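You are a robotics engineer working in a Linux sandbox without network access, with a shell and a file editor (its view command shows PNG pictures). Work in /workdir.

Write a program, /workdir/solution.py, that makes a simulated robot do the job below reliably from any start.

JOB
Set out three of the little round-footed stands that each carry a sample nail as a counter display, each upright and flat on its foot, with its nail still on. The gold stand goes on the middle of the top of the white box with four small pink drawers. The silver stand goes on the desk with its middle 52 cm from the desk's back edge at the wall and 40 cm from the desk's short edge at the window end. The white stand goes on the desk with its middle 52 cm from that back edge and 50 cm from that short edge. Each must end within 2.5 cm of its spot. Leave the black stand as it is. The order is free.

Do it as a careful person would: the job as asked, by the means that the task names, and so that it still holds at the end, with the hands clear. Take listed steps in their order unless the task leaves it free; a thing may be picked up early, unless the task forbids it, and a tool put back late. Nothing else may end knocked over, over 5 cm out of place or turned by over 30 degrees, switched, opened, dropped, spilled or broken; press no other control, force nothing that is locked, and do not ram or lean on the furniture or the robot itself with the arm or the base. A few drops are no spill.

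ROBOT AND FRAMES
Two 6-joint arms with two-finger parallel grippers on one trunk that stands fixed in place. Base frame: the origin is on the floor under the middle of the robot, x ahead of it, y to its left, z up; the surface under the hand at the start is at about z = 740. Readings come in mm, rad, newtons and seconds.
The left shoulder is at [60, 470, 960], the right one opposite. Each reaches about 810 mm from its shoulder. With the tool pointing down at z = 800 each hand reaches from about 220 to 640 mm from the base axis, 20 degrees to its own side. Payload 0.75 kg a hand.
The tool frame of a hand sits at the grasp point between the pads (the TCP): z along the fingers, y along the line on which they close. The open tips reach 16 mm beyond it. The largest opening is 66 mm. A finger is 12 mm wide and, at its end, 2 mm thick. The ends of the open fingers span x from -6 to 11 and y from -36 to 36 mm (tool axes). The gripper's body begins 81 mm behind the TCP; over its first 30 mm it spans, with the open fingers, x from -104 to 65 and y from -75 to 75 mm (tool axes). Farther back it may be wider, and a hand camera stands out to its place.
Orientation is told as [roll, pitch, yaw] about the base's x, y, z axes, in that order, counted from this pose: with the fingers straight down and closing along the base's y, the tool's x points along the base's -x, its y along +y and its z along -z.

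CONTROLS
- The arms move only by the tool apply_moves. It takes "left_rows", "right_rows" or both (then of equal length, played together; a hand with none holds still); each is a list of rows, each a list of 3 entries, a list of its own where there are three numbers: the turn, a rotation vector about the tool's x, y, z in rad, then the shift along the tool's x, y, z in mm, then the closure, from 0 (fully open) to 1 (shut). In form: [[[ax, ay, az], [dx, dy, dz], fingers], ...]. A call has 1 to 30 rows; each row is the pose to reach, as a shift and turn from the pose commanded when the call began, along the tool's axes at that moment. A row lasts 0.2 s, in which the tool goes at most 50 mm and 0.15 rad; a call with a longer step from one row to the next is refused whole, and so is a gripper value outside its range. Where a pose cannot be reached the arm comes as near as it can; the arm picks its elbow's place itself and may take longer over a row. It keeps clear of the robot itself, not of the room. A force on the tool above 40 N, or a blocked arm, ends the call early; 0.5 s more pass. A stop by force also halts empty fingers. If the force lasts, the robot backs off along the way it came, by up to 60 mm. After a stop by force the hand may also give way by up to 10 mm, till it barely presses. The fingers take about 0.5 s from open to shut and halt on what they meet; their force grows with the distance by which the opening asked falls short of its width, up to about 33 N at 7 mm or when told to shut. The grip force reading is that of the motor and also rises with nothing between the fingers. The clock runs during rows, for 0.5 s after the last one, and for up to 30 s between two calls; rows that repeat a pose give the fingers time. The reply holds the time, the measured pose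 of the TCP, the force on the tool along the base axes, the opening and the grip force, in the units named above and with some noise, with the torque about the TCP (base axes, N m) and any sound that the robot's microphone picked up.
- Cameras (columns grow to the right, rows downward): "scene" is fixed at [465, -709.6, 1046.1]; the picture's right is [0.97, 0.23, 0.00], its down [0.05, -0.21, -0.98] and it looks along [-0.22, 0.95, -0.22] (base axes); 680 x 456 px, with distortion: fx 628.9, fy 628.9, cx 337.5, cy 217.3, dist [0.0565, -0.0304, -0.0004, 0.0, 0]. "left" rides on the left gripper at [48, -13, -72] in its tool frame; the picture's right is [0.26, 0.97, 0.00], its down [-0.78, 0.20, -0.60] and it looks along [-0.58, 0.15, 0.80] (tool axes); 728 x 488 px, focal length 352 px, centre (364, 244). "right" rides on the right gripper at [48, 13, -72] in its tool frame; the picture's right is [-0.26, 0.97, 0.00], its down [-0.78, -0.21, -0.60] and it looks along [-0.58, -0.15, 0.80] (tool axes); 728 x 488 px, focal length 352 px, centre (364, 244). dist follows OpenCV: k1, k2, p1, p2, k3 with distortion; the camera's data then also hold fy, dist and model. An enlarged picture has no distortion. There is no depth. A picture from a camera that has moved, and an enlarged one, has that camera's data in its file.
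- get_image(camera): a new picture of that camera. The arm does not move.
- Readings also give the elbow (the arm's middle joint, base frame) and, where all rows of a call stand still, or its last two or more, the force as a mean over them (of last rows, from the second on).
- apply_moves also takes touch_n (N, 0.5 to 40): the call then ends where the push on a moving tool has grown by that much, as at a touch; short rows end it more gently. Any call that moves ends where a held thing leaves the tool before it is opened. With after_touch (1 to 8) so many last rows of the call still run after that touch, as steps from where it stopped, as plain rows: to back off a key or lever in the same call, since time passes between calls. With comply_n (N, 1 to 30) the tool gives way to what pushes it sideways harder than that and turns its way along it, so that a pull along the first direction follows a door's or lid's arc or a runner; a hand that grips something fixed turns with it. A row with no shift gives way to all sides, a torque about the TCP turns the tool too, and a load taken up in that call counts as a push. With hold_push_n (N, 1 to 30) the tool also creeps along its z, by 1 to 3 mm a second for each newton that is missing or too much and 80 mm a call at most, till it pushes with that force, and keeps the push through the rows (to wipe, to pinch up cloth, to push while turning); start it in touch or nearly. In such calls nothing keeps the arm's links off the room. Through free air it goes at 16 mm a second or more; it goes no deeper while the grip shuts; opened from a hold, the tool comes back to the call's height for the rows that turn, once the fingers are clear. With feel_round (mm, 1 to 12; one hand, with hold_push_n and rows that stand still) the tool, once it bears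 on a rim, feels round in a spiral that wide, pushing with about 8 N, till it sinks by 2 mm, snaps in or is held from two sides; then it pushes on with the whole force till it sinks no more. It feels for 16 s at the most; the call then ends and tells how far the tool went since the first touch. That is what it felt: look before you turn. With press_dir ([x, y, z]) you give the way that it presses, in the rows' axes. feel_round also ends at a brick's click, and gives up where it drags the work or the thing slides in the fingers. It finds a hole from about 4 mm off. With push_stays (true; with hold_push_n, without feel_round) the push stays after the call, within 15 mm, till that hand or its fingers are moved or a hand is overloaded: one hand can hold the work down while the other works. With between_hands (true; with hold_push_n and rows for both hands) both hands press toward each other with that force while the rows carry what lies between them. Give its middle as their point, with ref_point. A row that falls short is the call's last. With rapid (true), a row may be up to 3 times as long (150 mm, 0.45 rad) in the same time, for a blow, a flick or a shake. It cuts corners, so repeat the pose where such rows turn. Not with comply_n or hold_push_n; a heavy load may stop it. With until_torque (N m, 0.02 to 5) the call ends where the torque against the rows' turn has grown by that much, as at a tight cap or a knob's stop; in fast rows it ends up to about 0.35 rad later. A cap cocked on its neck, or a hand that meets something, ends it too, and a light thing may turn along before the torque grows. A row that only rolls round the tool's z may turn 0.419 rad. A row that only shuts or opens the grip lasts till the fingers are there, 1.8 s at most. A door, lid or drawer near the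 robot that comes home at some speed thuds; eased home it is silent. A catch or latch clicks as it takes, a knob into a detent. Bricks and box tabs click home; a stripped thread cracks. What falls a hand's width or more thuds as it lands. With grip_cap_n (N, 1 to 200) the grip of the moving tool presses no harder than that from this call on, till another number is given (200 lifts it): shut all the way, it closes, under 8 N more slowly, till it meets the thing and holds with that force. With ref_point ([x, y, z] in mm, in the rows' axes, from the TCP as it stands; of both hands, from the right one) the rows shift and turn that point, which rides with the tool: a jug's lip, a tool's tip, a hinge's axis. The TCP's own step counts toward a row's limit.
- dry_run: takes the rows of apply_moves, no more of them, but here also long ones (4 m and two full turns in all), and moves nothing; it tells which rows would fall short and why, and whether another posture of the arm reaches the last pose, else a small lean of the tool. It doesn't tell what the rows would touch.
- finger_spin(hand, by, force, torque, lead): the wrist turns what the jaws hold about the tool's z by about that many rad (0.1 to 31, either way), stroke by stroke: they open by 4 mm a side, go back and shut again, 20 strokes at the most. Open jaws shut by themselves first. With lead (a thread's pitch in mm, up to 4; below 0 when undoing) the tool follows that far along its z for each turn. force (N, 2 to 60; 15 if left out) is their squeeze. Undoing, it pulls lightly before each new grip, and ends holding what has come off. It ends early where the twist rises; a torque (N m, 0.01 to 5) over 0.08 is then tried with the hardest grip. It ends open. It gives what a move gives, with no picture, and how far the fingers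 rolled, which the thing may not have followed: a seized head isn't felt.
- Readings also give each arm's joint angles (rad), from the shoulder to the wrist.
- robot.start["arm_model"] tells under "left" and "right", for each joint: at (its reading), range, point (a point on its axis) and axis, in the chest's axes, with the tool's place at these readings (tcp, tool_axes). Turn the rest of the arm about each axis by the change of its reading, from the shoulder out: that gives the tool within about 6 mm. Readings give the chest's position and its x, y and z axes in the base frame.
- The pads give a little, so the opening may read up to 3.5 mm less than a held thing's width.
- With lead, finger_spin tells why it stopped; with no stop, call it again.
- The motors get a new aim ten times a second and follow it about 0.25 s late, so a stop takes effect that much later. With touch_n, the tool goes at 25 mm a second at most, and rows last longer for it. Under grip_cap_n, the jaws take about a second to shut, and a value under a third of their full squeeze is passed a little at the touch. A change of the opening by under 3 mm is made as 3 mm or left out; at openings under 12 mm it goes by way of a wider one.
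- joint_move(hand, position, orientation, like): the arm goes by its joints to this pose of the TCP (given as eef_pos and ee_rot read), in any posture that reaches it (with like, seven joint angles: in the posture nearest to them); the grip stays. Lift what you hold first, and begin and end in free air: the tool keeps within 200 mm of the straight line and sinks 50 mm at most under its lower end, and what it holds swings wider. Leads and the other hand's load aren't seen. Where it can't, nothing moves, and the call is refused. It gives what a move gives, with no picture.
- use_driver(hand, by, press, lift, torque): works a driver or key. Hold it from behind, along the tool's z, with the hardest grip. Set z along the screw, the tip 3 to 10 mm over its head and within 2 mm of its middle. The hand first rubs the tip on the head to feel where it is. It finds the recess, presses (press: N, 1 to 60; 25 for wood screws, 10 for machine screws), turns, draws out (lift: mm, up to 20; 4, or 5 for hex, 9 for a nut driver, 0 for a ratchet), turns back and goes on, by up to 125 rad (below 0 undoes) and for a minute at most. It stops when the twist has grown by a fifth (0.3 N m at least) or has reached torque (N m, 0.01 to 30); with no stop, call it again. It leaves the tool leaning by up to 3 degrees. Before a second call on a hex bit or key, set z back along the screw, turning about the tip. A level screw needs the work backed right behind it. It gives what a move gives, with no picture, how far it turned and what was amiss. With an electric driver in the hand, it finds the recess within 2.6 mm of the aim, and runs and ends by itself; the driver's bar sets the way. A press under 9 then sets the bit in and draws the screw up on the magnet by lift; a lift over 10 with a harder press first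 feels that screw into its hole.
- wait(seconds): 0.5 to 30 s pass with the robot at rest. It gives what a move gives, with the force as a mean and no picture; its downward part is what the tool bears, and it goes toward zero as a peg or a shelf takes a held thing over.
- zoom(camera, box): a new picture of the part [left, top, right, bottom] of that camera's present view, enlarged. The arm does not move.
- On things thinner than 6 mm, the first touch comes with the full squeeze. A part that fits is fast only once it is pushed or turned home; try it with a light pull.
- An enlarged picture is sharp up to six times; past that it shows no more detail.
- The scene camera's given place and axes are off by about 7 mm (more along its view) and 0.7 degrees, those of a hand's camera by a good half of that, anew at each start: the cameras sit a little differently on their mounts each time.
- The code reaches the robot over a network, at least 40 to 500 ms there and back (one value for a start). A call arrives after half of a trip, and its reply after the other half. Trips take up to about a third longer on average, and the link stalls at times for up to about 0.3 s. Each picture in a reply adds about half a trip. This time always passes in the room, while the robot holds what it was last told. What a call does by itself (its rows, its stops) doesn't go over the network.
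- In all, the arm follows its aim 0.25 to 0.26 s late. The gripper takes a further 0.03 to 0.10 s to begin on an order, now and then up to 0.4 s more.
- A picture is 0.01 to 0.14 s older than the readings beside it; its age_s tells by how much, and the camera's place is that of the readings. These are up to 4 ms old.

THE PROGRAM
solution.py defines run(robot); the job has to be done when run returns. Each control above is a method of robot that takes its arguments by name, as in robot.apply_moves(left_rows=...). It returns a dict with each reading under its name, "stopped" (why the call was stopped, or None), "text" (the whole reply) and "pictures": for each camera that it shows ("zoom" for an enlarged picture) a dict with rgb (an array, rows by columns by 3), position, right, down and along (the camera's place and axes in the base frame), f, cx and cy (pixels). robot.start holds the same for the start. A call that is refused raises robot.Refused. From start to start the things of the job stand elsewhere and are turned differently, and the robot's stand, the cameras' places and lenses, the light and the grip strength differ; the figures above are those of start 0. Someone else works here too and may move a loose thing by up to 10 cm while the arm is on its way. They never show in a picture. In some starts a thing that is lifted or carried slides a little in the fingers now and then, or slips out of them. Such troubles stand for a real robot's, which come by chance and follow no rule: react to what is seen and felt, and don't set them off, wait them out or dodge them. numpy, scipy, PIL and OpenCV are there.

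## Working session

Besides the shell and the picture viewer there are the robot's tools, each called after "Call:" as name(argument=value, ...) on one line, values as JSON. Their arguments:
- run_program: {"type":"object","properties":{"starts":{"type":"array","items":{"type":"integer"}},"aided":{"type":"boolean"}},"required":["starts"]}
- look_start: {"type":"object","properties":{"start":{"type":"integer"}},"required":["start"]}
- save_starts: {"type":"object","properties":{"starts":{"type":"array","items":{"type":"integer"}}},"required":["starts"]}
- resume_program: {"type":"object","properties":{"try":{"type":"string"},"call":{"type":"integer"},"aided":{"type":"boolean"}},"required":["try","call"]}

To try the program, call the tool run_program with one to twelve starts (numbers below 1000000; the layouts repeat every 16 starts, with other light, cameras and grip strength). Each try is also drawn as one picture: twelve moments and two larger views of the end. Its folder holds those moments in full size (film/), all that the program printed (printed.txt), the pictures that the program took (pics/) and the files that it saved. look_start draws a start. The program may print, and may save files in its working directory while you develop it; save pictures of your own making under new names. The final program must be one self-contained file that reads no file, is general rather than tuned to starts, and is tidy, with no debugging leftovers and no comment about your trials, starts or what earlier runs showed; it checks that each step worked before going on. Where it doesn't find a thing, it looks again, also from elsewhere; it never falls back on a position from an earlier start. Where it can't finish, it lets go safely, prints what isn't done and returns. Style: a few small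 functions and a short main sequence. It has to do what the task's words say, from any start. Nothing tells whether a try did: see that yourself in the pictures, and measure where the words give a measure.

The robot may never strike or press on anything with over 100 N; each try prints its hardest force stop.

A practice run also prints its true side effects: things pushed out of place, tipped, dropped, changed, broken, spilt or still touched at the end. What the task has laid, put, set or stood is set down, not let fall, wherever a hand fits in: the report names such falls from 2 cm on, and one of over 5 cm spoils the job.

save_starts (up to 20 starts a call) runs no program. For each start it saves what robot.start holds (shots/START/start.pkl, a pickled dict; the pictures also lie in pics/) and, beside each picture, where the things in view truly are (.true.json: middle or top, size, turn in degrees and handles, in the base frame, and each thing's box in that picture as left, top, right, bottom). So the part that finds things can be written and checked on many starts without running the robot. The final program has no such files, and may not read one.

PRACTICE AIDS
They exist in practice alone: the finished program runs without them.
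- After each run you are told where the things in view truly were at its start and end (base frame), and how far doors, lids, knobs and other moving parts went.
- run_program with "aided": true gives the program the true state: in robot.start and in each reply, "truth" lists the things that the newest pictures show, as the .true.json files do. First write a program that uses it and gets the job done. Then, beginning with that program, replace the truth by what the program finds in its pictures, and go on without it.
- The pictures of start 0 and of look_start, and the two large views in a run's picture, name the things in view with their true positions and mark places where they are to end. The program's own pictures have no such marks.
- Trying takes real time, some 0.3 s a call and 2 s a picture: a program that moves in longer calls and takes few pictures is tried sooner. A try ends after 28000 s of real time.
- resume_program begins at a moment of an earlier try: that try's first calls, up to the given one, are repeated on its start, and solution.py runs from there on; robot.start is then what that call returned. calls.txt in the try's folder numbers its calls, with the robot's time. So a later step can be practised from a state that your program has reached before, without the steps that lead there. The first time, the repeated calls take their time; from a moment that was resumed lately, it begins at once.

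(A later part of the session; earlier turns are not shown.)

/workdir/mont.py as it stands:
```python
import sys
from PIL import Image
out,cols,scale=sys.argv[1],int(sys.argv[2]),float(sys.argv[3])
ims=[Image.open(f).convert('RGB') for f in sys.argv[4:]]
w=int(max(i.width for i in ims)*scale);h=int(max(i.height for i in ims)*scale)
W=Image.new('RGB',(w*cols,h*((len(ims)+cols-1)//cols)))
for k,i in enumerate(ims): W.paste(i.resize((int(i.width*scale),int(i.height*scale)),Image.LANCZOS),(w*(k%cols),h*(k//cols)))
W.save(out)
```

Call:
run_program(starts=[0,2,4,5], aided=true)

```text
start 0: the program ran to its end; ended at 46 s after 35 calls; force stops 0; side effects: none; picture: runs/003_start0/film.png
truly, at the start (base frame, mm): gold practice stand middle [340.0, -10.0, 761.0], turned -90.0 degrees; nail art organiser middle [443.0, 143.0, 785.0], turned 118.0 degrees; silver practice stand middle [340.0, -110.0, 761.0], turned -90.0 degrees; white practice stand middle [360.0, -220.0, 761.0], turned -90.0 degrees; rough-edged practice nail middle [360.0, -220.0, 782.0], turned -90.0 degrees; natural practice nail middle [340.0, -110.0, 782.0], turned -90.0 degrees; used practice nail middle [360.0, -330.0, 782.0], turned -90.0 degrees; black practice stand middle [360.0, -330.0, 761.0], turned -90.0 degrees; natural practice nail middle [340.0, -10.0, 782.0], turned -90.0 degrees; pad dish middle [502.0, -250.0, 748.0], turned -90.0 degrees; cotton pad middle [502.0, -250.0, 745.0], its own corners [[468.0, -231.0, 745.0], [477.0, -280.0, 745.0], [536.0, -270.0, 745.0], [527.0, -220.0, 745.0]], 100% lying open; dispenser lid middle [614.0, -220.0, 838.0], turned to 0.0 degrees (shut 0.0, open 125.0); dispenser pump head middle [615.0, -220.0, 786.0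], turned -90.0 degrees; pink gel polish brush cap middle [610.0, -130.0, 778.0], turned -107.0 degrees; remover dispenser middle [615.0, -220.0, 782.0], turned -90.0 degrees; cotton pad middle [500.0, -370.0, 741.0], its own corners [[463.0, -357.0, 741.0], [480.0, -404.0, 741.0], [537.0, -383.0, 741.0], [520.0, -336.0, 741.0]], 100% lying open
truly, at the end (base frame, mm): gold practice stand middle [340.0, -10.0, 761.0], turned -90.0 degrees; nail art organiser middle [443.0, 143.0, 785.0], turned 118.0 degrees; silver practice stand middle [340.0, -110.0, 761.0], turned -90.0 degrees; white practice stand middle [360.0, -220.0, 761.0], turned -90.0 degrees; natural practice nail middle [340.0, -110.0, 782.0], turned -90.0 degrees; natural practice nail middle [340.0, -10.0, 782.0], turned -90.0 degrees; rough-edged practice nail middle [360.0, -220.0, 782.0], turned -90.0 degrees; used practice nail middle [360.0, -330.0, 782.0], turned -90.0 degrees; black practice stand middle [360.0, -330.0, 761.0], turned -90.0 degrees; case catch middle [449.0, 283.0, 842.0], turned to 0.0 degrees (shut 0.0, open 90.0); pad dish middle [502.0, -250.0, 748.0], turned -90.0 degrees; cotton pad middle [502.0, -250.0, 745.0], its own corners [[468.0, -231.0, 745.0], [477.0, -280.0, 745.0], [536.0, -270.0, 745.0], [527.0, -220.0, 745.0]], 100% lying open; pink gel polish brush cap middle [610.0, -130.0, 778.0], turned -107.0 degrees; case lid middle [538.0, 325.0, 832.0], turned to -0.0 degrees (shut 0.0, open 100.0); lilac gel polish brush cap middle [615.0, -70.0, 778.0], turned -109.0 degrees; dispenser lid middle [614.0, -220.0, 838.0], turned to 0.0 degrees (shut 0.0, open 125.0)
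truly, parts that move: dispenser lid turns from 0 (shut) to 125 (open) degrees: 0 at the start, 0 to 0 on the way, 0 at the end; case catch turns from 0 (shut) to 90 (open) degrees: 0 at the start, 0 to 0 on the way, 0 at the end; sixty second key slides from 0 (shut) to 2 (open) mm: -0 at the start, -0 to -0 on the way, -0 at the end; thirty second key slides from 0 (shut) to 2 (open) mm: -0 at the start, -0 to -0 on the way, -0 at the end; case lid turns from 0 (shut) to 100 (open) degrees: -0 at the start, -0 to -0 on the way, -0 at the end; tape drawer slides from 0 (shut) to 75 (open) mm: 0 at the start, 0 to 0 on the way, 0 at the end; tips drawer slides from 0 (shut) to 75 (open) mm: 0 at the start, 0 to 0 on the way, 0 at the end
CMD right (330, -350, 1030) (0, 0, 0) [330.9, -348.2, 1027.0] [0.002, 0.007, 0.002] None
CMD left (280, 80, 1100) (0, 15, 0) [279.3, 81.2, 1102.4] [-0.003, 0.257, 0.0] None
CMD left (280, 80, 1100) (0, 15, -30) [280.8, 81.4, 1102.8] [-0.007, 0.251, -0.52] None
CMD left (280, 80, 1100) (0, 15, 30) [281.7, 77.6, 1090.9] [0.021, 0.267, 0.522] None
CMD left (400, 100, 1100) (0, 0, 0) [398.3, 102.5, 1107.5] [-0.017, -0.009, 0.0] None
CMD left (500, 200, 1100) (0, 0, -15) [451.5, 154.6, 1094.3] [-0.002, 0.01, -0.138] None
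CMD left (500, 300, 1100) (0, 0, -15) [437.8, 254.3, 1082.9] [0.009, 0.047, -0.139] None
CMD left (450, 350, 1100) (0, 10, -90) [386.7, 297.2, 1091.8] [-0.018, 0.175, -1.443] None
CMD left (300, 300, 1100) (0, 15, -45) [244.6, 228.4, 1095.6] [0.003, 0.263, -0.661] None
CMD left (300, 50, 950) (0, 0, 0) [270.9, -15.9, 951.9] [-0.005, -0.002, 0.12] None
CMD left (300, 50, 950) (0, -25, 0) [272.3, -17.8, 935.1] [0.028, -0.435, 0.108] None
CMD left (300, 350, 1050) (0, 0, 0) [236.6, 277.3, 1048.6] [-0.007, 0.0, 0.128] None
CMD right (280, -100, 1100) (0, 15, 0) [278.7, -101.9, 1102.6] [0.0, 0.252, 0.002] None
CMD right (280, -100, 1100) (0, 15, 45) [279.9, -101.5, 1103.0] [0.002, 0.255, 0.778] None
CMD right (420, -100, 1100) (0, 0, 45) [379.6, -91.0, 1097.9] [0.003, 0.033, 0.785] None
CMD right (420, -100, 1100) (0, 0, 90) [382.4, -93.3, 1101.6] [0.016, 0.012, 1.573] None
CMD right (300, -100, 950) (0, 0, 0) [251.0, -109.4, 947.9] [-0.079, 0.059, 0.001] None
CMD right (300, -100, 900) (0, -25, 0) [247.0, -111.6, 900.4] [-0.078, -0.386, 0.03] None

start 2: the program ran to its end; ended at 48 s after 35 calls; force stops 0; side effects: none; picture: runs/003_start2/film.png
truly, at the start (base frame, mm): gold practice stand middle [290.0, 90.0, 761.0], turned -90.0 degrees; nail art organiser middle [398.0, 283.0, 785.0], turned 0.0 degrees; silver practice stand middle [290.0, -10.0, 761.0], turned -90.0 degrees; white practice stand middle [310.0, -120.0, 761.0], turned -90.0 degrees; rough-edged practice nail middle [310.0, -120.0, 782.0], turned -90.0 degrees; natural practice nail middle [290.0, -10.0, 782.0], turned -90.0 degrees; used practice nail middle [310.0, -230.0, 782.0], turned -90.0 degrees; dispenser lid middle [564.0, -120.0, 838.0], turned to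 0.0 degrees (shut 0.0, open 125.0); natural practice nail middle [290.0, 90.0, 782.0], turned -90.0 degrees; case catch middle [399.0, 383.0, 842.0], turned to 0.0 degrees (shut 0.0, open 90.0); tips drawer middle [357.0, 280.0, 800.0], slid to 0.0 (shut 0.0, open 75.0); pad dish middle [452.0, -150.0, 748.0], turned -90.0 degrees; cotton pad middle [452.0, -150.0, 745.0], its own corners [[418.0, -131.0, 745.0], [427.0, -180.0, 745.0], [486.0, -169.0, 745.0], [477.0, -120.0, 745.0]], 100% lying open; dispenser pump head middle [565.0, -120.0, 786.0], turned -90.0 degrees; tape drawer middle [439.0, 280.0, 800.0], slid to 0.0 (shut 0.0, open 75.0); black practice stand middle [310.0, -230.0, 761.0], turned -90.0 degrees
truly, at the end (base frame, mm): gold practice stand middle [290.0, 90.0, 761.0], turned -90.0 degrees; nail art organiser middle [398.0, 283.0, 785.0], turned 0.0 degrees; silver practice stand middle [290.0, -10.0, 761.0], turned -90.0 degrees; white practice stand middle [310.0, -120.0, 761.0], turned -90.0 degrees; rough-edged practice nail middle [310.0, -120.0, 782.0], turned -90.0 degrees; natural practice nail middle [290.0, -10.0, 782.0], turned -90.0 degrees; used practice nail middle [310.0, -230.0, 782.0], turned -90.0 degrees; black practice stand middle [310.0, -230.0, 761.0], turned -90.0 degrees; natural practice nail middle [290.0, 90.0, 782.0], turned -90.0 degrees; pad dish middle [452.0, -150.0, 748.0], turned -90.0 degrees; cotton pad middle [452.0, -150.0, 745.0], its own corners [[418.0, -131.0, 745.0], [427.0, -180.0, 745.0], [486.0, -169.0, 745.0], [477.0, -120.0, 745.0]], 100% lying open; tips drawer middle [357.0, 280.0, 800.0], slid to 0.0 (shut 0.0, open 75.0); case catch middle [399.0, 383.0, 842.0], turned to 0.0 degrees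 (shut 0.0, open 90.0); cotton pad middle [450.0, -270.0, 741.0], its own corners [[413.0, -257.0, 741.0], [430.0, -304.0, 741.0], [487.0, -283.0, 741.0], [470.0, -236.0, 741.0]], 100% lying open; tools drawer middle [357.0, 280.0, 757.0], slid to 0.0 (shut 0.0, open 75.0); dispenser lid middle [564.0, -120.0, 838.0], turned to 0.0 degrees (shut 0.0, open 125.0)
truly, parts that move: dispenser lid turns from 0 (shut) to 125 (open) degrees: 0 at the start, 0 to 0 on the way, 0 at the end; case catch turns from 0 (shut) to 90 (open) degrees: 0 at the start, 0 to 0 on the way, 0 at the end; tips drawer slides from 0 (shut) to 75 (open) mm: 0 at the start, 0 to 0 on the way, 0 at the end; tape drawer slides from 0 (shut) to 75 (open) mm: 0 at the start, 0 to 0 on the way, 0 at the end; thirty second key slides from 0 (shut) to 2 (open) mm: -0 at the start, -0 to -0 on the way, -0 at the end; sixty second key slides from 0 (shut) to 2 (open) mm: -0 at the start, -0 to -0 on the way, -0 at the end; tools drawer slides from 0 (shut) to 75 (open) mm: 0 at the start, 0 to 0 on the way, 0 at the end; case lid turns from 0 (shut) to 100 (open) degrees: -0 at the start, -0 to -0 on the way, -0 at the end
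CMD right (330, -350, 1030) (0, 0, 0) [331.6, -348.3, 1027.2] [0.003, 0.005, 0.0] None
CMD left (280, 80, 1100) (0, 15, 0) [279.9, 84.1, 1101.4] [0.004, 0.251, 0.0] None
CMD left (280, 80, 1100) (0, 15, -30) [280.5, 81.2, 1101.1] [0.002, 0.255, -0.517] None
CMD left (280, 80, 1100) (0, 15, 30) [282.2, 75.8, 1088.6] [0.027, 0.255, 0.527] None
CMD left (400, 100, 1100) (0, 0, 0) [397.8, 100.2, 1100.8] [-0.002, 0.0, -0.002] None
CMD left (500, 200, 1100) (0, 0, -15) [438.7, 139.1, 1094.6] [0.007, 0.003, -0.103] None
CMD left (500, 300, 1100) (0, 0, -15) [425.8, 238.3, 1089.4] [0.011, 0.017, -0.105] None
CMD left (450, 350, 1100) (0, 10, -90) [368.1, 279.7, 1092.1] [-0.014, 0.185, -1.41] None
CMD left (300, 300, 1100) (0, 15, -45) [228.3, 206.1, 1093.0] [0.009, 0.267, -0.628] None
CMD left (300, 50, 950) (0, 0, 0) [265.8, -36.5, 948.4] [0.002, -0.009, 0.157] None
CMD left (300, 50, 950) (0, -25, 0) [265.7, -38.3, 929.4] [0.04, -0.438, 0.141] None
CMD left (300, 350, 1050) (0, 0, 0) [220.6, 253.1, 1048.0] [0.005, -0.007, 0.159] None
CMD right (280, -100, 1100) (0, 15, 0) [279.3, -102.4, 1103.1] [0.009, 0.246, 0.0] None
CMD right (280, -100, 1100) (0, 15, 45) [279.9, -101.4, 1104.5] [-0.002, 0.25, 0.777] None
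CMD right (420, -100, 1100) (0, 0, 45) [372.7, -100.4, 1104.0] [0.007, 0.072, 0.787] None
CMD right (420, -100, 1100) (0, 0, 90) [374.8, -100.0, 1099.0] [0.058, 0.056, 1.571] None
CMD right (300, -100, 950) (0, 0, 0) [248.5, -109.1, 948.1] [-0.074, 0.061, 0.0] None
CMD right (300, -100, 900) (0, -25, 0) [246.1, -111.9, 902.9] [-0.071, -0.381, 0.024] None

start 4: the program ran to its end; ended at 54 s after 35 calls; force stops 0; side effects: none; picture: runs/003_start4/film.png
truly, at the start (base frame, mm): gold practice stand middle [390.0, 90.0, 761.0], turned -90.0 degrees; nail art organiser middle [503.0, 239.0, 785.0], turned 80.0 degrees; silver practice stand middle [390.0, -10.0, 761.0], turned -90.0 degrees; manicure desk top [655.0, -450.0, 740.0], turned -90.0 degrees; white practice stand middle [410.0, -120.0, 761.0], turned -90.0 degrees; natural practice nail middle [390.0, 90.0, 782.0], turned -90.0 degrees; rough-edged practice nail middle [410.0, -120.0, 782.0], turned -90.0 degrees; natural practice nail middle [390.0, -10.0, 782.0], turned -90.0 degrees; tips drawer middle [499.0, 198.0, 800.0], slid to 0.0 (shut 0.0, open 75.0); used practice nail middle [410.0, -230.0, 782.0], turned -90.0 degrees; tape drawer middle [513.0, 279.0, 800.0], slid to 0.0 (shut 0.0, open 75.0); black practice stand middle [410.0, -230.0, 761.0], turned -90.0 degrees; case catch middle [499.0, 383.0, 842.0], turned to 0.0 degrees (shut 0.0, open 90.0); spare drawer middle [513.0, 279.0, 757.0], slid to 0.0 (shut 0.0, open 75.0); sixty second key middle [670.0, 207.0, 848.0], slid to -0.0 (shut 0.0, open 2.0); pad dish middle [552.0, -150.0, 748.0], turned -90.0 degrees
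truly, at the end (base frame, mm): gold practice stand middle [390.0, 90.0, 761.0], turned -90.0 degrees; nail art organiser middle [503.0, 239.0, 785.0], turned 80.0 degrees; silver practice stand middle [390.0, -10.0, 761.0], turned -90.0 degrees; manicure desk top [655.0, -450.0, 740.0], turned -90.0 degrees; white practice stand middle [410.0, -120.0, 761.0], turned -90.0 degrees; rough-edged practice nail middle [410.0, -120.0, 782.0], turned -90.0 degrees; natural practice nail middle [390.0, -10.0, 782.0], turned -90.0 degrees; used practice nail middle [410.0, -230.0, 782.0], turned -90.0 degrees; black practice stand middle [410.0, -230.0, 761.0], turned -90.0 degrees; natural practice nail middle [390.0, 90.0, 782.0], turned -90.0 degrees; pad dish middle [552.0, -150.0, 748.0], turned -90.0 degrees; cotton pad middle [552.0, -150.0, 745.0], its own corners [[518.0, -131.0, 745.0], [527.0, -180.0, 745.0], [586.0, -170.0, 745.0], [577.0, -120.0, 745.0]], 100% lying open; case catch middle [499.0, 383.0, 842.0], turned to 0.0 degrees (shut 0.0, open 90.0); cotton pad middle [550.0, -270.0, 741.0], its own corners [[513.0, -257.0, 741.0], [530.0, -304.0, 741.0], [587.0, -283.0, 741.0], [570.0, -236.0, 741.0]], 100% lying open; tips drawer middle [499.0, 198.0, 800.0], slid to 0.0 (shut 0.0, open 75.0); tape drawer middle [513.0, 279.0, 800.0], slid to 0.0 (shut 0.0, open 75.0)
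truly, parts that move: tips drawer slides from 0 (shut) to 75 (open) mm: 0 at the start, 0 to 0 on the way, 0 at the end; tape drawer slides from 0 (shut) to 75 (open) mm: 0 at the start, 0 to 0 on the way, 0 at the end; case catch turns from 0 (shut) to 90 (open) degrees: 0 at the start, 0 to 0 on the way, 0 at the end; spare drawer slides from 0 (shut) to 75 (open) mm: 0 at the start, 0 to 0 on the way, 0 at the end; sixty second key slides from 0 (shut) to 2 (open) mm: -0 at the start, -0 to -0 on the way, -0 at the end; dispenser lid turns from 0 (shut) to 125 (open) degrees: 0 at the start, 0 to 0 on the way, 0 at the end; thirty second key slides from 0 (shut) to 2 (open) mm: -0 at the start, -0 to -0 on the way, -0 at the end; case lid turns from 0 (shut) to 100 (open) degrees: -0 at the start, -0 to -0 on the way, -0 at the end
CMD right (330, -350, 1030) (0, 0, 0) [331.7, -349.1, 1027.4] [0.002, 0.017, -0.004] None
CMD left (280, 80, 1100) (0, 15, 0) [281.4, 81.3, 1101.1] [-0.005, 0.257, 0.002] None
CMD left (280, 80, 1100) (0, 15, -30) [280.5, 81.2, 1101.2] [-0.002, 0.253, -0.517] None
CMD left (280, 80, 1100) (0, 15, 30) [281.6, 76.8, 1090.4] [0.023, 0.262, 0.522] None
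CMD left (400, 100, 1100) (0, 0, 0) [398.7, 100.9, 1100.5] [-0.002, 0.003, -0.002] None
CMD left (500, 200, 1100) (0, 0, -15) [441.5, 137.7, 1085.5] [0.01, 0.025, -0.101] None
CMD left (500, 300, 1100) (0, 0, -15) [425.0, 237.2, 1089.4] [0.003, 0.023, -0.103] None
CMD left (450, 350, 1100) (0, 10, -90) [369.3, 280.9, 1092.7] [-0.016, 0.178, -1.407] None
CMD left (300, 300, 1100) (0, 15, -45) [228.6, 207.1, 1095.2] [0.002, 0.266, -0.623] None
CMD left (300, 50, 950) (0, 0, 0) [264.0, -34.3, 951.5] [0.002, -0.004, 0.155] None
CMD left (300, 50, 950) (0, -25, 0) [265.5, -37.5, 933.8] [0.031, -0.433, 0.147] None
CMD left (300, 350, 1050) (0, 0, 0) [217.0, 255.9, 1047.8] [-0.002, -0.004, 0.161] None
CMD right (280, -100, 1100) (0, 15, 0) [281.1, -102.2, 1103.0] [0.007, 0.253, 0.003] None
CMD right (280, -100, 1100) (0, 15, 45) [280.5, -101.0, 1102.4] [0.002, 0.259, 0.78] None
CMD right (420, -100, 1100) (0, 0, 45) [372.5, -101.2, 1102.1] [0.009, 0.08, 0.791] None
CMD right (420, -100, 1100) (0, 0, 90) [374.3, -100.4, 1099.8] [0.059, 0.054, 1.569] None
CMD right (300, -100, 950) (0, 0, 0) [246.0, -108.8, 948.8] [-0.075, 0.066, 0.0] None
CMD right (300, -100, 900) (0, -25, 0) [243.5, -112.4, 902.0] [-0.077, -0.375, 0.033] None

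start 5: the program ran to its end; ended at 45 s after 35 calls; force stops 0; side effects: none; picture: runs/003_start5/film.png
truly, at the start (base frame, mm): gold practice stand middle [290.0, 90.0, 761.0], turned -90.0 degrees; nail art organiser middle [391.0, 246.0, 785.0], turned 51.0 degrees; silver practice stand middle [290.0, -10.0, 761.0], turned -90.0 degrees; white practice stand middle [310.0, -120.0, 761.0], turned -90.0 degrees; tips drawer middle [368.0, 212.0, 800.0], slid to 0.0 (shut 0.0, open 75.0); tape drawer middle [419.0, 276.0, 800.0], slid to 0.0 (shut 0.0, open 75.0); case catch middle [399.0, 383.0, 842.0], turned to 0.0 degrees (shut 0.0, open 90.0); sixty second key middle [570.0, 207.0, 848.0], slid to -0.0 (shut 0.0, open 2.0); tools drawer middle [368.0, 212.0, 757.0], slid to 0.0 (shut 0.0, open 75.0); thirty second key middle [570.0, 293.0, 848.0], slid to -0.0 (shut 0.0, open 2.0); spare drawer middle [419.0, 276.0, 757.0], slid to 0.0 (shut 0.0, open 75.0); natural practice nail middle [290.0, 90.0, 782.0], turned -90.0 degrees; case lid middle [488.0, 425.0, 832.0], turned to -0.0 degrees (shut 0.0, open 100.0); rough-edged practice nail middle [310.0, -120.0, 782.0], turned -90.0 degrees; natural practice nail middle [290.0, -10.0, 782.0], turned -90.0 degrees; empty polish bottle brush cap middle [565.0, 95.0, 783.0], turned -90.0 degrees
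truly, at the end (base frame, mm): gold practice stand middle [290.0, 90.0, 761.0], turned -90.0 degrees; nail art organiser middle [391.0, 246.0, 785.0], turned 51.0 degrees; silver practice stand middle [290.0, -10.0, 761.0], turned -90.0 degrees; white practice stand middle [310.0, -120.0, 761.0], turned -90.0 degrees; rough-edged practice nail middle [310.0, -120.0, 782.0], turned -90.0 degrees; natural practice nail middle [290.0, -10.0, 782.0], turned -90.0 degrees; used practice nail middle [310.0, -230.0, 782.0], turned -90.0 degrees; black practice stand middle [310.0, -230.0, 761.0], turned -90.0 degrees; natural practice nail middle [290.0, 90.0, 782.0], turned -90.0 degrees; pad dish middle [452.0, -150.0, 748.0], turned -90.0 degrees; cotton pad middle [452.0, -150.0, 745.0], its own corners [[418.0, -131.0, 745.0], [427.0, -180.0, 745.0], [486.0, -169.0, 745.0], [477.0, -120.0, 745.0]], 100% lying open; cotton pad middle [450.0, -270.0, 741.0], its own corners [[413.0, -257.0, 741.0], [430.0, -304.0, 741.0], [487.0, -283.0, 741.0], [470.0, -236.0, 741.0]], 100% lying open; dispenser lid middle [564.0, -120.0, 838.0], turned to 0.0 degrees (shut 0.0, open 125.0); tape drawer middle [419.0, 276.0, 800.0], slid to 0.0 (shut 0.0, open 75.0); dispenser pump head middle [565.0, -120.0, 786.0], turned -90.0 degrees; pink gel polish brush cap middle [560.0, -30.0, 778.0], turned -107.0 degrees
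truly, parts that move: tips drawer slides from 0 (shut) to 75 (open) mm: 0 at the start, 0 to 0 on the way, 0 at the end; tape drawer slides from 0 (shut) to 75 (open) mm: 0 at the start, 0 to 0 on the way, 0 at the end; case catch turns from 0 (shut) to 90 (open) degrees: 0 at the start, 0 to 0 on the way, 0 at the end; sixty second key slides from 0 (shut) to 2 (open) mm: -0 at the start, -0 to -0 on the way, -0 at the end; tools drawer slides from 0 (shut) to 75 (open) mm: 0 at the start, 0 to 0 on the way, 0 at the end; thirty second key slides from 0 (shut) to 2 (open) mm: -0 at the start, -0 to -0 on the way, -0 at the end; spare drawer slides from 0 (shut) to 75 (open) mm: 0 at the start, 0 to 0 on the way, 0 at the end; case lid turns from 0 (shut) to 100 (open) degrees: -0 at the start, -0 to -0 on the way, -0 at the end
CMD right (330, -350, 1030) (0, 0, 0) [331.7, -348.6, 1027.0] [0.005, 0.014, 0.0] None
CMD left (280, 80, 1100) (0, 15, 0) [280.6, 82.7, 1102.2] [0.004, 0.248, 0.003] None
CMD left (280, 80, 1100) (0, 15, -30) [280.4, 81.6, 1101.8] [0.0, 0.256, -0.518] None
CMD left (280, 80, 1100) (0, 15, 30) [281.9, 76.3, 1089.4] [0.025, 0.253, 0.523] None
CMD left (400, 100, 1100) (0, 0, 0) [397.1, 99.8, 1102.4] [0.0, -0.007, 0.002] None
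CMD left (500, 200, 1100) (0, 0, -15) [432.0, 132.3, 1095.1] [0.009, 0.007, -0.084] None
CMD left (500, 300, 1100) (0, 0, -15) [413.2, 232.4, 1084.5] [0.019, 0.033, -0.085] None
CMD left (450, 350, 1100) (0, 10, -90) [359.8, 272.1, 1094.0] [-0.009, 0.182, -1.393] None
CMD left (300, 300, 1100) (0, 15, -45) [220.9, 196.0, 1094.5] [0.014, 0.265, -0.611] None
CMD left (300, 50, 950) (0, 0, 0) [262.3, -45.9, 949.0] [0.002, -0.007, 0.176] None
CMD left (300, 50, 950) (0, -25, 0) [262.7, -47.7, 930.9] [0.04, -0.44, 0.157] None
CMD left (300, 350, 1050) (0, 0, 0) [210.0, 245.1, 1047.9] [0.004, -0.007, 0.174] None
CMD right (280, -100, 1100) (0, 15, 0) [280.5, -101.8, 1103.0] [0.005, 0.255, -0.004] None
CMD right (280, -100, 1100) (0, 15, 45) [280.4, -101.3, 1103.2] [0.0, 0.255, 0.78] None
CMD right (420, -100, 1100) (0, 0, 45) [371.3, -100.8, 1102.2] [0.003, 0.082, 0.785] None
CMD right (420, -100, 1100) (0, 0, 90) [374.4, -98.6, 1089.2] [0.073, 0.071, 1.571] None
CMD right (300, -100, 950) (0, 0, 0) [245.9, -109.7, 949.3] [-0.079, 0.07, 0.0] None
CMD right (300, -100, 900) (0, -25, 0) [242.0, -113.2, 904.0] [-0.074, -0.375, 0.021] None
```

```bash
cd /workdir; python3 mont.py /tmp/a.png 3 0.7 $(ls runs/003_start4/pics/*.png | grep -v 000_ | sed -n '2,16p')
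cat > dev/pnp.py <<'E'
import pickle,sys,numpy as np
from scipy.spatial.transform import Rotation as Rot
from scipy.optimize import least_squares
a=np.linspace(0,2*np.pi,48,endpoint=False)
def ring(r,z): return np.c_[r*np.cos(a),r*np.sin(a),z+0*a]
ST=np.vstack([ring(21.5,0.5),ring(22,1.5),ring(22,5),ring(7.5,29),ring(4.7,38)])
def pts(t):
    n=t['name']
    if 'practice stand' in n: return ST+[t['centre'][0],t['centre'][1],t['foot_top_z'][0]]
    if 'practice nail' in n: return None
    if n=='cotton pad': return np.array(t['corners'])
    if n=='pad dish': return np.vstack([ring(65,16),ring(35,0)])+[t['centre'][0],t['centre'][1],740]
    if n=='nail art organiser':
        R=Rot.from_euler('z',t['yaw'],degrees=True).as_matrix()
        P=np.array([[x,y,z] for x in(-84,84) for y in(-46,58) for z in (-45,46)])
        return P@R.T+t['centre']
def fit(r,h):
    c=r['pictures'][h]; R0=np.array([c['right'],c['down'],c['along']]); p0=np.array(c['position'])
    obs=[(pts(t),np.array(t['box'],float)) for t in r['truth'] if 'box' in t and pts(t) is not None]
    def res(x):
        R=R0@Rot.from_rotvec(x[:3]).as_matrix().T; out=[]
        for P,b in obs:
            q=(P-p0-x[3:])@R.T; uv=q[:,:2]/q[:,2:]*c['f']+[c['cx'],c['cy']]
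            e=np.r_[uv.min(0),uv.max(0)]-b
            ok=np.array([b[0]>0,b[1]>0,b[2]<727,b[3]<487]); out+=list(e[ok])
        return np.r_[out,x[3:]/15]
    s=least_squares(res,np.zeros(6),loss='soft_l1',x_scale=[.01]*3+[3]*3)
    s=least_squares(res,s.x,loss='cauchy',x_scale=[.01]*3+[3]*3)
    return s.x,(abs(s.fun[:-3])<1.5).sum(),len(s.fun)-3
if __name__=='__main__':
  for f in sys.argv[1:]:
    st,L=pickle.load(open(f+'/log.pkl','rb')); print(f)
    for r in L:
        h=r['hand']; x,n,m=fit(r,h)
        Rt=Rot.from_euler('xyz',r[h+'_ee_rot']).as_matrix()@np.diag([-1.,1,-1])
        c=r['pictures'][h]; tcp=np.array(r[h+'_eef_pos']); dt=x[3:]+Rot.from_rotvec(x[:3]).apply(tcp-c['position'])-(tcp-c['position'])
        print(h[0],np.round(tcp),np.round(np.degrees(r[h+'_ee_rot'])),'rot',np.round(np.degrees(x[:3]),1),'cam',np.round(x[3:]),'tcp',np.round(dt),n,m)
E
python3 dev/pnp.py runs/003_start{0,2,4,5}
```

```text
runs/003_start0Traceback (most recent call last):
  File "/workdir/dev/pnp.py", line 35, in <module>
    Rt=Rot.from_euler('xyz',r[h+'_ee_rot']).as_matrix()@np.diag([-1.,1,-1])
                            ~^^^^^^^^^^^^^
KeyError: 'right_ee_rot'
```

View /tmp/a.png

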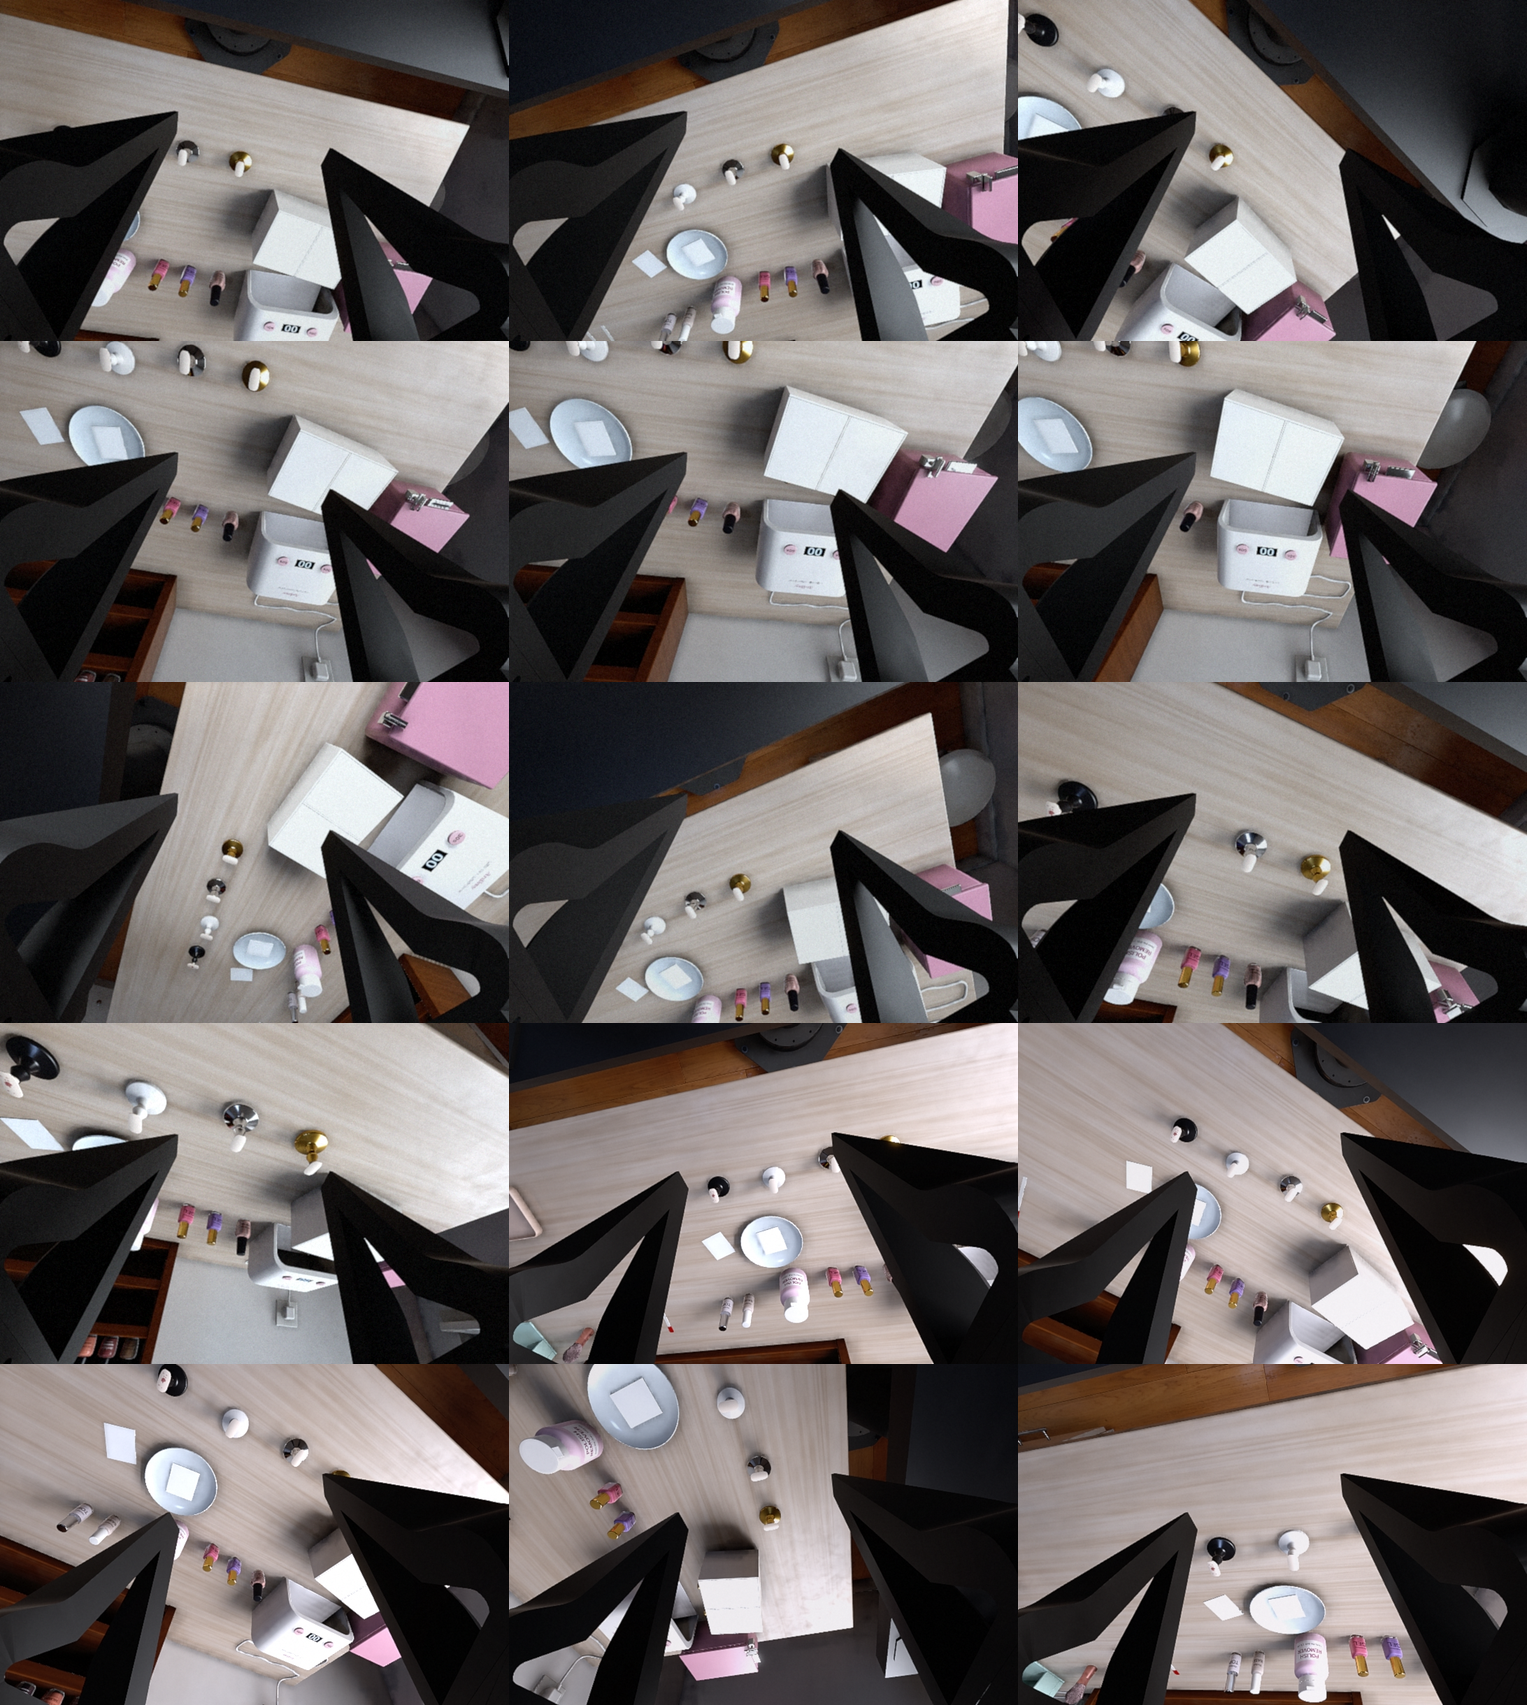

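```bash
cd /workdir; python3 - <<'E'
import re
s=open('dev/pnp.py').read()
s=s.replace("""        Rt=Rot.from_euler('xyz',r[h+'_ee_rot']).as_matrix()@np.diag([-1.,1,-1])
        c=r['pictures'][h]; tcp=np.array(r[h+'_eef_pos']);""","""        R0=Rot.from_euler('xyz',st[h+'_ee_rot']).as_matrix(); c0=st['pictures'][h]; c=r['pictures'][h]
        A=lambda c: np.array([c['right'],c['down'],c['along']]).T
        M=A(c)@A(c0).T; tcp=c['position']+M@(st[h+'_eef_pos']-c0['position']); r[h+'_ee_rot']=Rot.from_matrix(M@R0).as_euler('xyz')
        pass;""")
open('dev/pnp.py','w').write(s)
import pickle
st,L=pickle.load(open('runs/003_start0/log.pkl','rb')); print(L[0].keys(), L[0]['text'])
E
python3 dev/pnp.py runs/003_start{0,2,4,5}
```

```text
dict_keys(['stopped', 'text', 'taken', 'truth', 'pictures', 'hand']) taken
runs/003_start0
r [ 331. -348. 1027.] [0. 0. 0.] rot [0. 0. 0.] cam [0. 0. 0.] tcp [0. 0. 0.] 0 0
l [ 279.   81. 1103.] [-0. 15.  0.] rot [0. 0. 0.] cam [0. 0. 0.] tcp [0. 0. 0.] 0 0
l [ 281.   81. 1103.] [ -0.  14. -30.] rot [0. 0. 0.] cam [0. 0. 0.] tcp [0. 0. 0.] 0 0
l [ 281.   78. 1091.] [ 1. 15. 30.] rot [0. 0. 0.] cam [0. 0. 0.] tcp [0. 0. 0.] 0 0
l [ 398.  103. 1107.] [-1. -0.  0.] rot [0. 0. 0.] cam [0. 0. 0.] tcp [0. 0. 0.] 0 0
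l [ 452.  155. 1094.] [-0.  1. -8.] rot [0. 0. 0.] cam [0. 0. 0.] tcp [0. 0. 0.] 0 0
l [ 438.  254. 1084.] [ 0.  2. -8.] rot [0. 0. 0.] cam [0. 0. 0.] tcp [0. 0. 0.] 0 0
l [ 386.  296. 1092.] [ -1.  10. -83.] rot [0. 0. 0.] cam [0. 0. 0.] tcp [0. 0. 0.] 0 0
l [ 245.  228. 1095.] [  0.  15. -38.] rot [0. 0. 0.] cam [0. 0. 0.] tcp [0. 0. 0.] 0 0
l [271. -16. 952.] [-0. -0.  7.] rot [0. 0. 0.] cam [0. 0. 0.] tcp [0. 0. 0.] 0 0
l [272. -18. 936.] [  2. -25.   6.] rot [0. 0. 0.] cam [0. 0. 0.] tcp [0. 0. 0.] 0 0
r [ 279. -101. 1103.] [-0. 14.  0.] rot [0. 0. 0.] cam [0. 0. 0.] tcp [0. 0. 0.] 0 0
r [ 279. -102. 1103.] [ 0. 15. 45.] rot [0. 0. 0.] cam [0. 0. 0.] tcp [0. 0. 0.] 0 0
r [ 380.  -91. 1101.] [ 0.  1. 45.] rot [0. 0. 0.] cam [0. 0. 0.] tcp [0. 0. 0.] 0 0
r [ 382.  -94. 1100.] [ 1.  1. 90.] rot [0. 0. 0.] cam [0. 0. 0.] tcp [0. 0. 0.] 0 0
r [ 251. -109.  948.] [-5.  3.  0.] rot [0. 0. 0.] cam [0. 0. 0.] tcp [0. 0. 0.] 0 0
r [ 247. -111.  900.] [ -4. -22.   2.] rot [0. 0. 0.] cam [0. 0. 0.] tcp [0. 0. 0.] 0 0
runs/003_start2
r [ 332. -348. 1027.] [0. 0. 0.] rot [0. 0. 0.] cam [0. 0. 0.] tcp [0. 0. 0.] 0 0
l [ 280.   84. 1102.] [ 0. 14.  0.] rot [0. 0. 0.] cam [0. 0. 0.] tcp [0. 0. 0.] 0 0
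l [ 280.   81. 1101.] [  0.  15. -30.] rot [0. 0. 0.] cam [0. 0. 0.] tcp [0. 0. 0.] 0 0
l [ 283.   76. 1089.] [ 2. 15. 30.] rot [0. 0. 0.] cam [0. 0. 0.] tcp [0. 0. 0.] 0 0
l [ 398.  100. 1101.] [-0. -0. -0.] rot [0. 0. 0.] cam [0. 0. 0.] tcp [0. 0. 0.] 0 0
l [ 439.  139. 1094.] [ 0.  0. -6.] rot [0. 0. 0.] cam [0. 0. 0.] tcp [0. 0. 0.] 0 0
l [ 426.  238. 1089.] [ 1.  1. -6.] rot [0. 0. 0.] cam [0. 0. 0.] tcp [0. 0. 0.] 0 0
l [ 368.  281. 1092.] [ -1.  11. -81.] rot [0. 0. 0.] cam [0. 0. 0.] tcp [0. 0. 0.] 0 0
l [ 228.  206. 1093.] [  0.  15. -36.] rot [0. 0. 0.] cam [0. 0. 0.] tcp [0. 0. 0.] 0 0
l [266. -36. 948.] [-0. -0.  9.] rot [0. 0. 0.] cam [0. 0. 0.] tcp [0. 0. 0.] 0 0
l [266. -38. 929.] [  2. -25.   8.] rot [0. 0. 0.] cam [0. 0. 0.] tcp [0. 0. 0.] 0 0
r [ 280. -102. 1103.] [ 0. 14.  0.] rot [0. 0. 0.] cam [0. 0. 0.] tcp [0. 0. 0.] 0 0
r [ 280. -101. 1105.] [-0. 14. 45.] rot [0. 0. 0.] cam [0. 0. 0.] tcp [0. 0. 0.] 0 0
r [ 373.  -99. 1104.] [ 0.  4. 45.] rot [0. 0. 0.] cam [0. 0. 0.] tcp [0. 0. 0.] 0 0
r [ 374.  -99. 1099.] [ 3.  3. 90.] rot [0. 0. 0.] cam [0. 0. 0.] tcp [0. 0. 0.] 0 0
r [ 249. -109.  948.] [-4.  4.  0.] rot [0. 0. 0.] cam [0. 0. 0.] tcp [0. 0. 0.] 0 0
r [ 246. -112.  903.] [ -4. -22.   1.] rot [0. 0. 0.] cam [0. 0. 0.] tcp [0. 0. 0.] 0 0
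runs/003_start4
r [ 332. -349. 1027.] [ 0.  1. -0.] rot [0. 0. 0.] cam [0. 0. 0.] tcp [0. 0. 0.] 0 0
l [ 281.   82. 1101.] [-0. 15.  0.] rot [0. 0. 0.] cam [0. 0. 0.] tcp [0. 0. 0.] 0 0
l [ 280.   81. 1101.] [ -0.  14. -30.] rot [0. 0. 0.] cam [0. 0. 0.] tcp [0. 0. 0.] 0 0
l [ 282.   77. 1091.] [ 1. 15. 30.] rot [0. 0. 0.] cam [0. 0. 0.] tcp [0. 0. 0.] 0 0
l [ 399.  101. 1102.] [-0. -0. -0.] rot [0. 0. 0.] cam [0. 0. 0.] tcp [0. 0. 0.] 0 0
l [ 441.  138. 1085.] [ 1.  1. -6.] rot [0. 0. 0.] cam [0. 0. 0.] tcp [0. 0. 0.] 0 0
l [ 424.  238. 1090.] [ 0.  1. -6.] rot [0. 0. 0.] cam [0. 0. 0.] tcp [0. 0. 0.] 0 0
l [ 369.  281. 1093.] [ -1.  10. -81.] rot [0. 0. 0.] cam [0. 0. 0.] tcp [0. 0. 0.] 0 0
l [ 228.  207. 1095.] [  0.  15. -36.] rot [0. 0. 0.] cam [0. 0. 0.] tcp [0. 0. 0.] 0 0
l [264. -34. 952.] [ 0. -0.  9.] rot [0. 0. 0.] cam [0. 0. 0.] tcp [0. 0. 0.] 0 0
l [265. -37. 934.] [  2. -25.   8.] rot [0. 0. 0.] cam [0. 0. 0.] tcp [0. 0. 0.] 0 0
r [ 281. -102. 1103.] [ 0. 14.  0.] rot [0. 0. 0.] cam [0. 0. 0.] tcp [0. 0. 0.] 0 0
r [ 280. -100. 1102.] [ 0. 15. 45.] rot [0. 0. 0.] cam [0. 0. 0.] tcp [0. 0. 0.] 0 0
r [ 373. -100. 1102.] [ 1.  4. 45.] rot [0. 0. 0.] cam [0. 0. 0.] tcp [0. 0. 0.] 0 0
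r [ 374. -100. 1100.] [ 3.  3. 90.] rot [0. 0. 0.] cam [0. 0. 0.] tcp [0. 0. 0.] 0 0
r [ 246. -109.  949.] [-4.  4. -0.] rot [0. 0. 0.] cam [0. 0. 0.] tcp [0. 0. 0.] 0 0
r [ 244. -113.  902.] [ -4. -21.   2.] rot [0. 0. 0.] cam [0. 0. 0.] tcp [0. 0. 0.] 0 0
runs/003_start5
r [ 332. -348. 1027.] [0. 1. 0.] rot [0. 0. 0.] cam [0. 0. 0.] tcp [0. 0. 0.] 0 0
l [ 281.   83. 1102.] [ 0. 14.  0.] rot [0. 0. 0.] cam [0. 0. 0.] tcp [0. 0. 0.] 0 0
l [ 280.   82. 1102.] [ -0.  15. -30.] rot [0. 0. 0.] cam [0. 0. 0.] tcp [0. 0. 0.] 0 0
l [ 282.   77. 1089.] [ 1. 15. 30.] rot [0. 0. 0.] cam [0. 0. 0.] tcp [0. 0. 0.] 0 0
l [ 397.  100. 1102.] [-0. -0.  0.] rot [0. 0. 0.] cam [0. 0. 0.] tcp [0. 0. 0.] 0 0
l [ 433.  132. 1094.] [ 0.  0. -5.] rot [0. 0. 0.] cam [0. 0. 0.] tcp [0. 0. 0.] 0 0
l [ 414.  232. 1085.] [ 1.  2. -5.] rot [0. 0. 0.] cam [0. 0. 0.] tcp [0. 0. 0.] 0 0
l [ 359.  272. 1094.] [ -1.  10. -80.] rot [0. 0. 0.] cam [0. 0. 0.] tcp [0. 0. 0.] 0 0
l [ 221.  196. 1094.] [  1.  15. -35.] rot [0. 0. 0.] cam [0. 0. 0.] tcp [0. 0. 0.] 0 0
l [262. -46. 949.] [ 0. -0. 10.] rot [0. 0. 0.] cam [0. 0. 0.] tcp [0. 0. 0.] 0 0
l [263. -47. 931.] [  2. -25.   9.] rot [0. 0. 0.] cam [0. 0. 0.] tcp [0. 0. 0.] 0 0
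r [ 281. -102. 1103.] [ 0. 15. -0.] rot [0. 0. 0.] cam [0. 0. 0.] tcp [0. 0. 0.] 0 0
r [ 280. -101. 1103.] [ 0. 15. 45.] rot [0. 0. 0.] cam [0. 0. 0.] tcp [0. 0. 0.] 0 0
r [ 371. -100. 1102.] [ 0.  5. 45.] rot [0. 0. 0.] cam [0. 0. 0.] tcp [0. 0. 0.] 0 0
r [ 373.  -98. 1089.] [ 4.  4. 90.] rot [0. 0. 0.] cam [0. 0. 0.] tcp [0. 0. 0.] 0 0
r [ 246. -110.  949.] [-5.  4. -0.] rot [0. 0. 0.] cam [0. 0. 0.] tcp [0. 0. 0.] 0 0
r [ 242. -113.  904.] [ -4. -21.   1.] rot [0. 0. 0.] cam [0. 0. 0.] tcp [0. 0. 0.] 0 0
```

```bash
cd /workdir; python3 - <<'E'
import pickle
st,L=pickle.load(open('runs/003_start0/log.pkl','rb'))
print(L[1]['truth'][:2]); print(st['truth'][:1]); print(L[1]['pictures']['left'].keys())
E
ls runs/003_start0/pics | head -12
```

```text
[{'name': 'gold practice stand', 'centre': [340.0, -10.0, 761.0], 'size': [44.0, 44.0, 43.0], 'yaw': -90.0, 'tilt': 0, 'foot_top_z': [740.0, 783.0]}, {'name': 'nail art organiser', 'centre': [443.0, 143.0, 785.0], 'size': [168.0, 116.0, 91.0], 'yaw': 118.0, 'tilt': 0, 'foot_top_z': [740.0, 831.0]}]
[{'name': 'gold practice stand', 'centre': [340.0, -10.0, 761.0], 'size': [44.0, 44.0, 43.0], 'yaw': -90.0, 'tilt': 0, 'foot_top_z': [740.0, 783.0]}]
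dict_keys(['position', 'right', 'down', 'along', 'f', 'cx', 'cy', 'age_s', 'rgb'])
000_left.json
000_left.png
000_right.json
000_right.png
000_scene.json
000_scene.png
002_right.json
002_right.png
004_left.json
004_left.png
007_left.json
007_left.png
```

```bash
cd /workdir; cat > dev/pnp0.py <<'E'
import sys; sys.path.insert(0,'dev')
from pnp import *
import json
for s in range(20):
    d=pickle.load(open(f'shots/{s}/start.pkl','rb'))
    for h in ['left','right']:
        d['truth']=json.load(open(f'shots/{s}/pics/000_{h}.true.json'))['things']
        x,n,m=fit(d,h); c=d['pictures'][h]; tcp=np.array(d[h+'_eef_pos'])
        dt=x[3:]+Rot.from_rotvec(x[:3]).apply(tcp-c['position'])-(tcp-c['position'])
        if n>=12: print(s,h[0],np.round(tcp),'rot',np.round(np.degrees(x[:3]),1),'cam',np.round(x[3:]),'tcp',np.round(dt),n,m)
E
python3 dev/pnp0.py
```

```text
0 l [ 283.   64. 1084.] rot [-1.9 -0.2 -0.2] cam [-3. -1. -5.] tcp [-3. -4. -5.] 21 27
0 r [ 369. -196.  993.] rot [-3.5 -1.1  1.9] cam [ 1. -2. -6.] tcp [ 3. -5. -4.] 20 26
1 l [ 336.  111. 1024.] rot [-1.4  7.4  1.5] cam [39. 11. -2.] tcp [28. 10. -8.] 12 19
1 r [ 388. -155.  981.] rot [ 1.3  5.6 -2.1] cam [ 23. -10.   7.] tcp [ 15. -10.   3.] 14 18
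2 r [ 345.  -78. 1002.] rot [ 3.2  2.  -2.5] cam [ 26. -15.  14.] tcp [ 23. -13.  11.] 12 18
3 r [ 310. -171. 1070.] rot [ 1.7 22.8  2.3] cam [153.  -7. -11.] tcp [122.  -3. -24.] 13 16
4 l [ 314.  163. 1076.] rot [-3.8  3.8 -1.5] cam [ 4. 13.  6.] tcp [-1.  7.  3.] 16 23
4 r [ 268. -111. 1069.] rot [-0.7 -1.7  3.9] cam [-5.  5.  5.] tcp [-2.  7.  6.] 21 23
6 r [ 316. -160. 1066.] rot [ 0.9 14.7  0.2] cam [100.   3.  17.] tcp [80.  4.  7.] 13 15
7 r [ 386. -159.  982.] rot [ 1.6 -0.5  1.5] cam [-1.  6.  2.] tcp [0. 9. 2.] 23 30
9 l [ 336.  112. 1041.] rot [-3.6  9.2  3. ] cam [42. 17. 18.] tcp [29. 14. 11.] 12 20
9 r [ 380. -174.  983.] rot [0.5 2.2 1.5] cam [ 4. -3.  0.] tcp [ 1. -1. -2.] 20 26
10 l [ 334.  116. 1038.] rot [-3.2  1.7  2.6] cam [-2.  2.  7.] tcp [-5. -0.  5.] 15 23
10 r [ 315. -162. 1057.] rot [-3.8 -0.1  4.7] cam [ 6. -3. -3.] tcp [ 8. -4. -2.] 23 27
11 r [ 313. -167. 1067.] rot [0.1 2.6 0.4] cam [ 6. -3. -1.] tcp [ 2. -3. -3.] 12 14
14 l [ 346.   78. 1011.] rot [-1.7 11.8  2.6] cam [65. 13. 13.] tcp [49. 12.  4.] 13 21
14 r [ 376. -182. 1010.] rot [-1.5  1.1  6. ] cam [ 3. -4.  0.] tcp [ 2. -1. -0.] 24 27
15 l [ 339.  105. 1042.] rot [1.2 2.6 2.1] cam [ 0.  1. 12.] tcp [-4.  4. 10.] 13 21
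15 r [ 361. -212. 1051.] rot [-1.1 -0.7  1.2] cam [5. 2. 4.] tcp [6. 2. 5.] 22 26
16 l [ 283.   65. 1065.] rot [-1.1 -1.2  0.1] cam [-15.  -6.  13.] tcp [-13.  -7.  14.] 18 24
16 r [ 350. -229. 1084.] rot [ 0.8 -0.1  1.5] cam [  4. -25.  -4.] tcp [  4. -23.  -4.] 18 22
17 l [ 316.  159. 1073.] rot [-0.7  1.8  2.2] cam [-5.  5.  3.] tcp [-7.  5.  1.] 13 19
17 r [ 329. -130. 1041.] rot [-0.8  1.7 -1.3] cam [7. 1. 2.] tcp [ 4. -1.  1.] 23 26
19 l [ 262.  126. 1082.] rot [ 0.4  1.2 -1.9] cam [6. 5. 1.] tcp [ 5.  4. -0.] 16 22
19 r [ 326. -137. 1035.] rot [0.1 0.1 2.7] cam [-3. -1. -0.] tcp [-2.  1. -1.] 18 21
```

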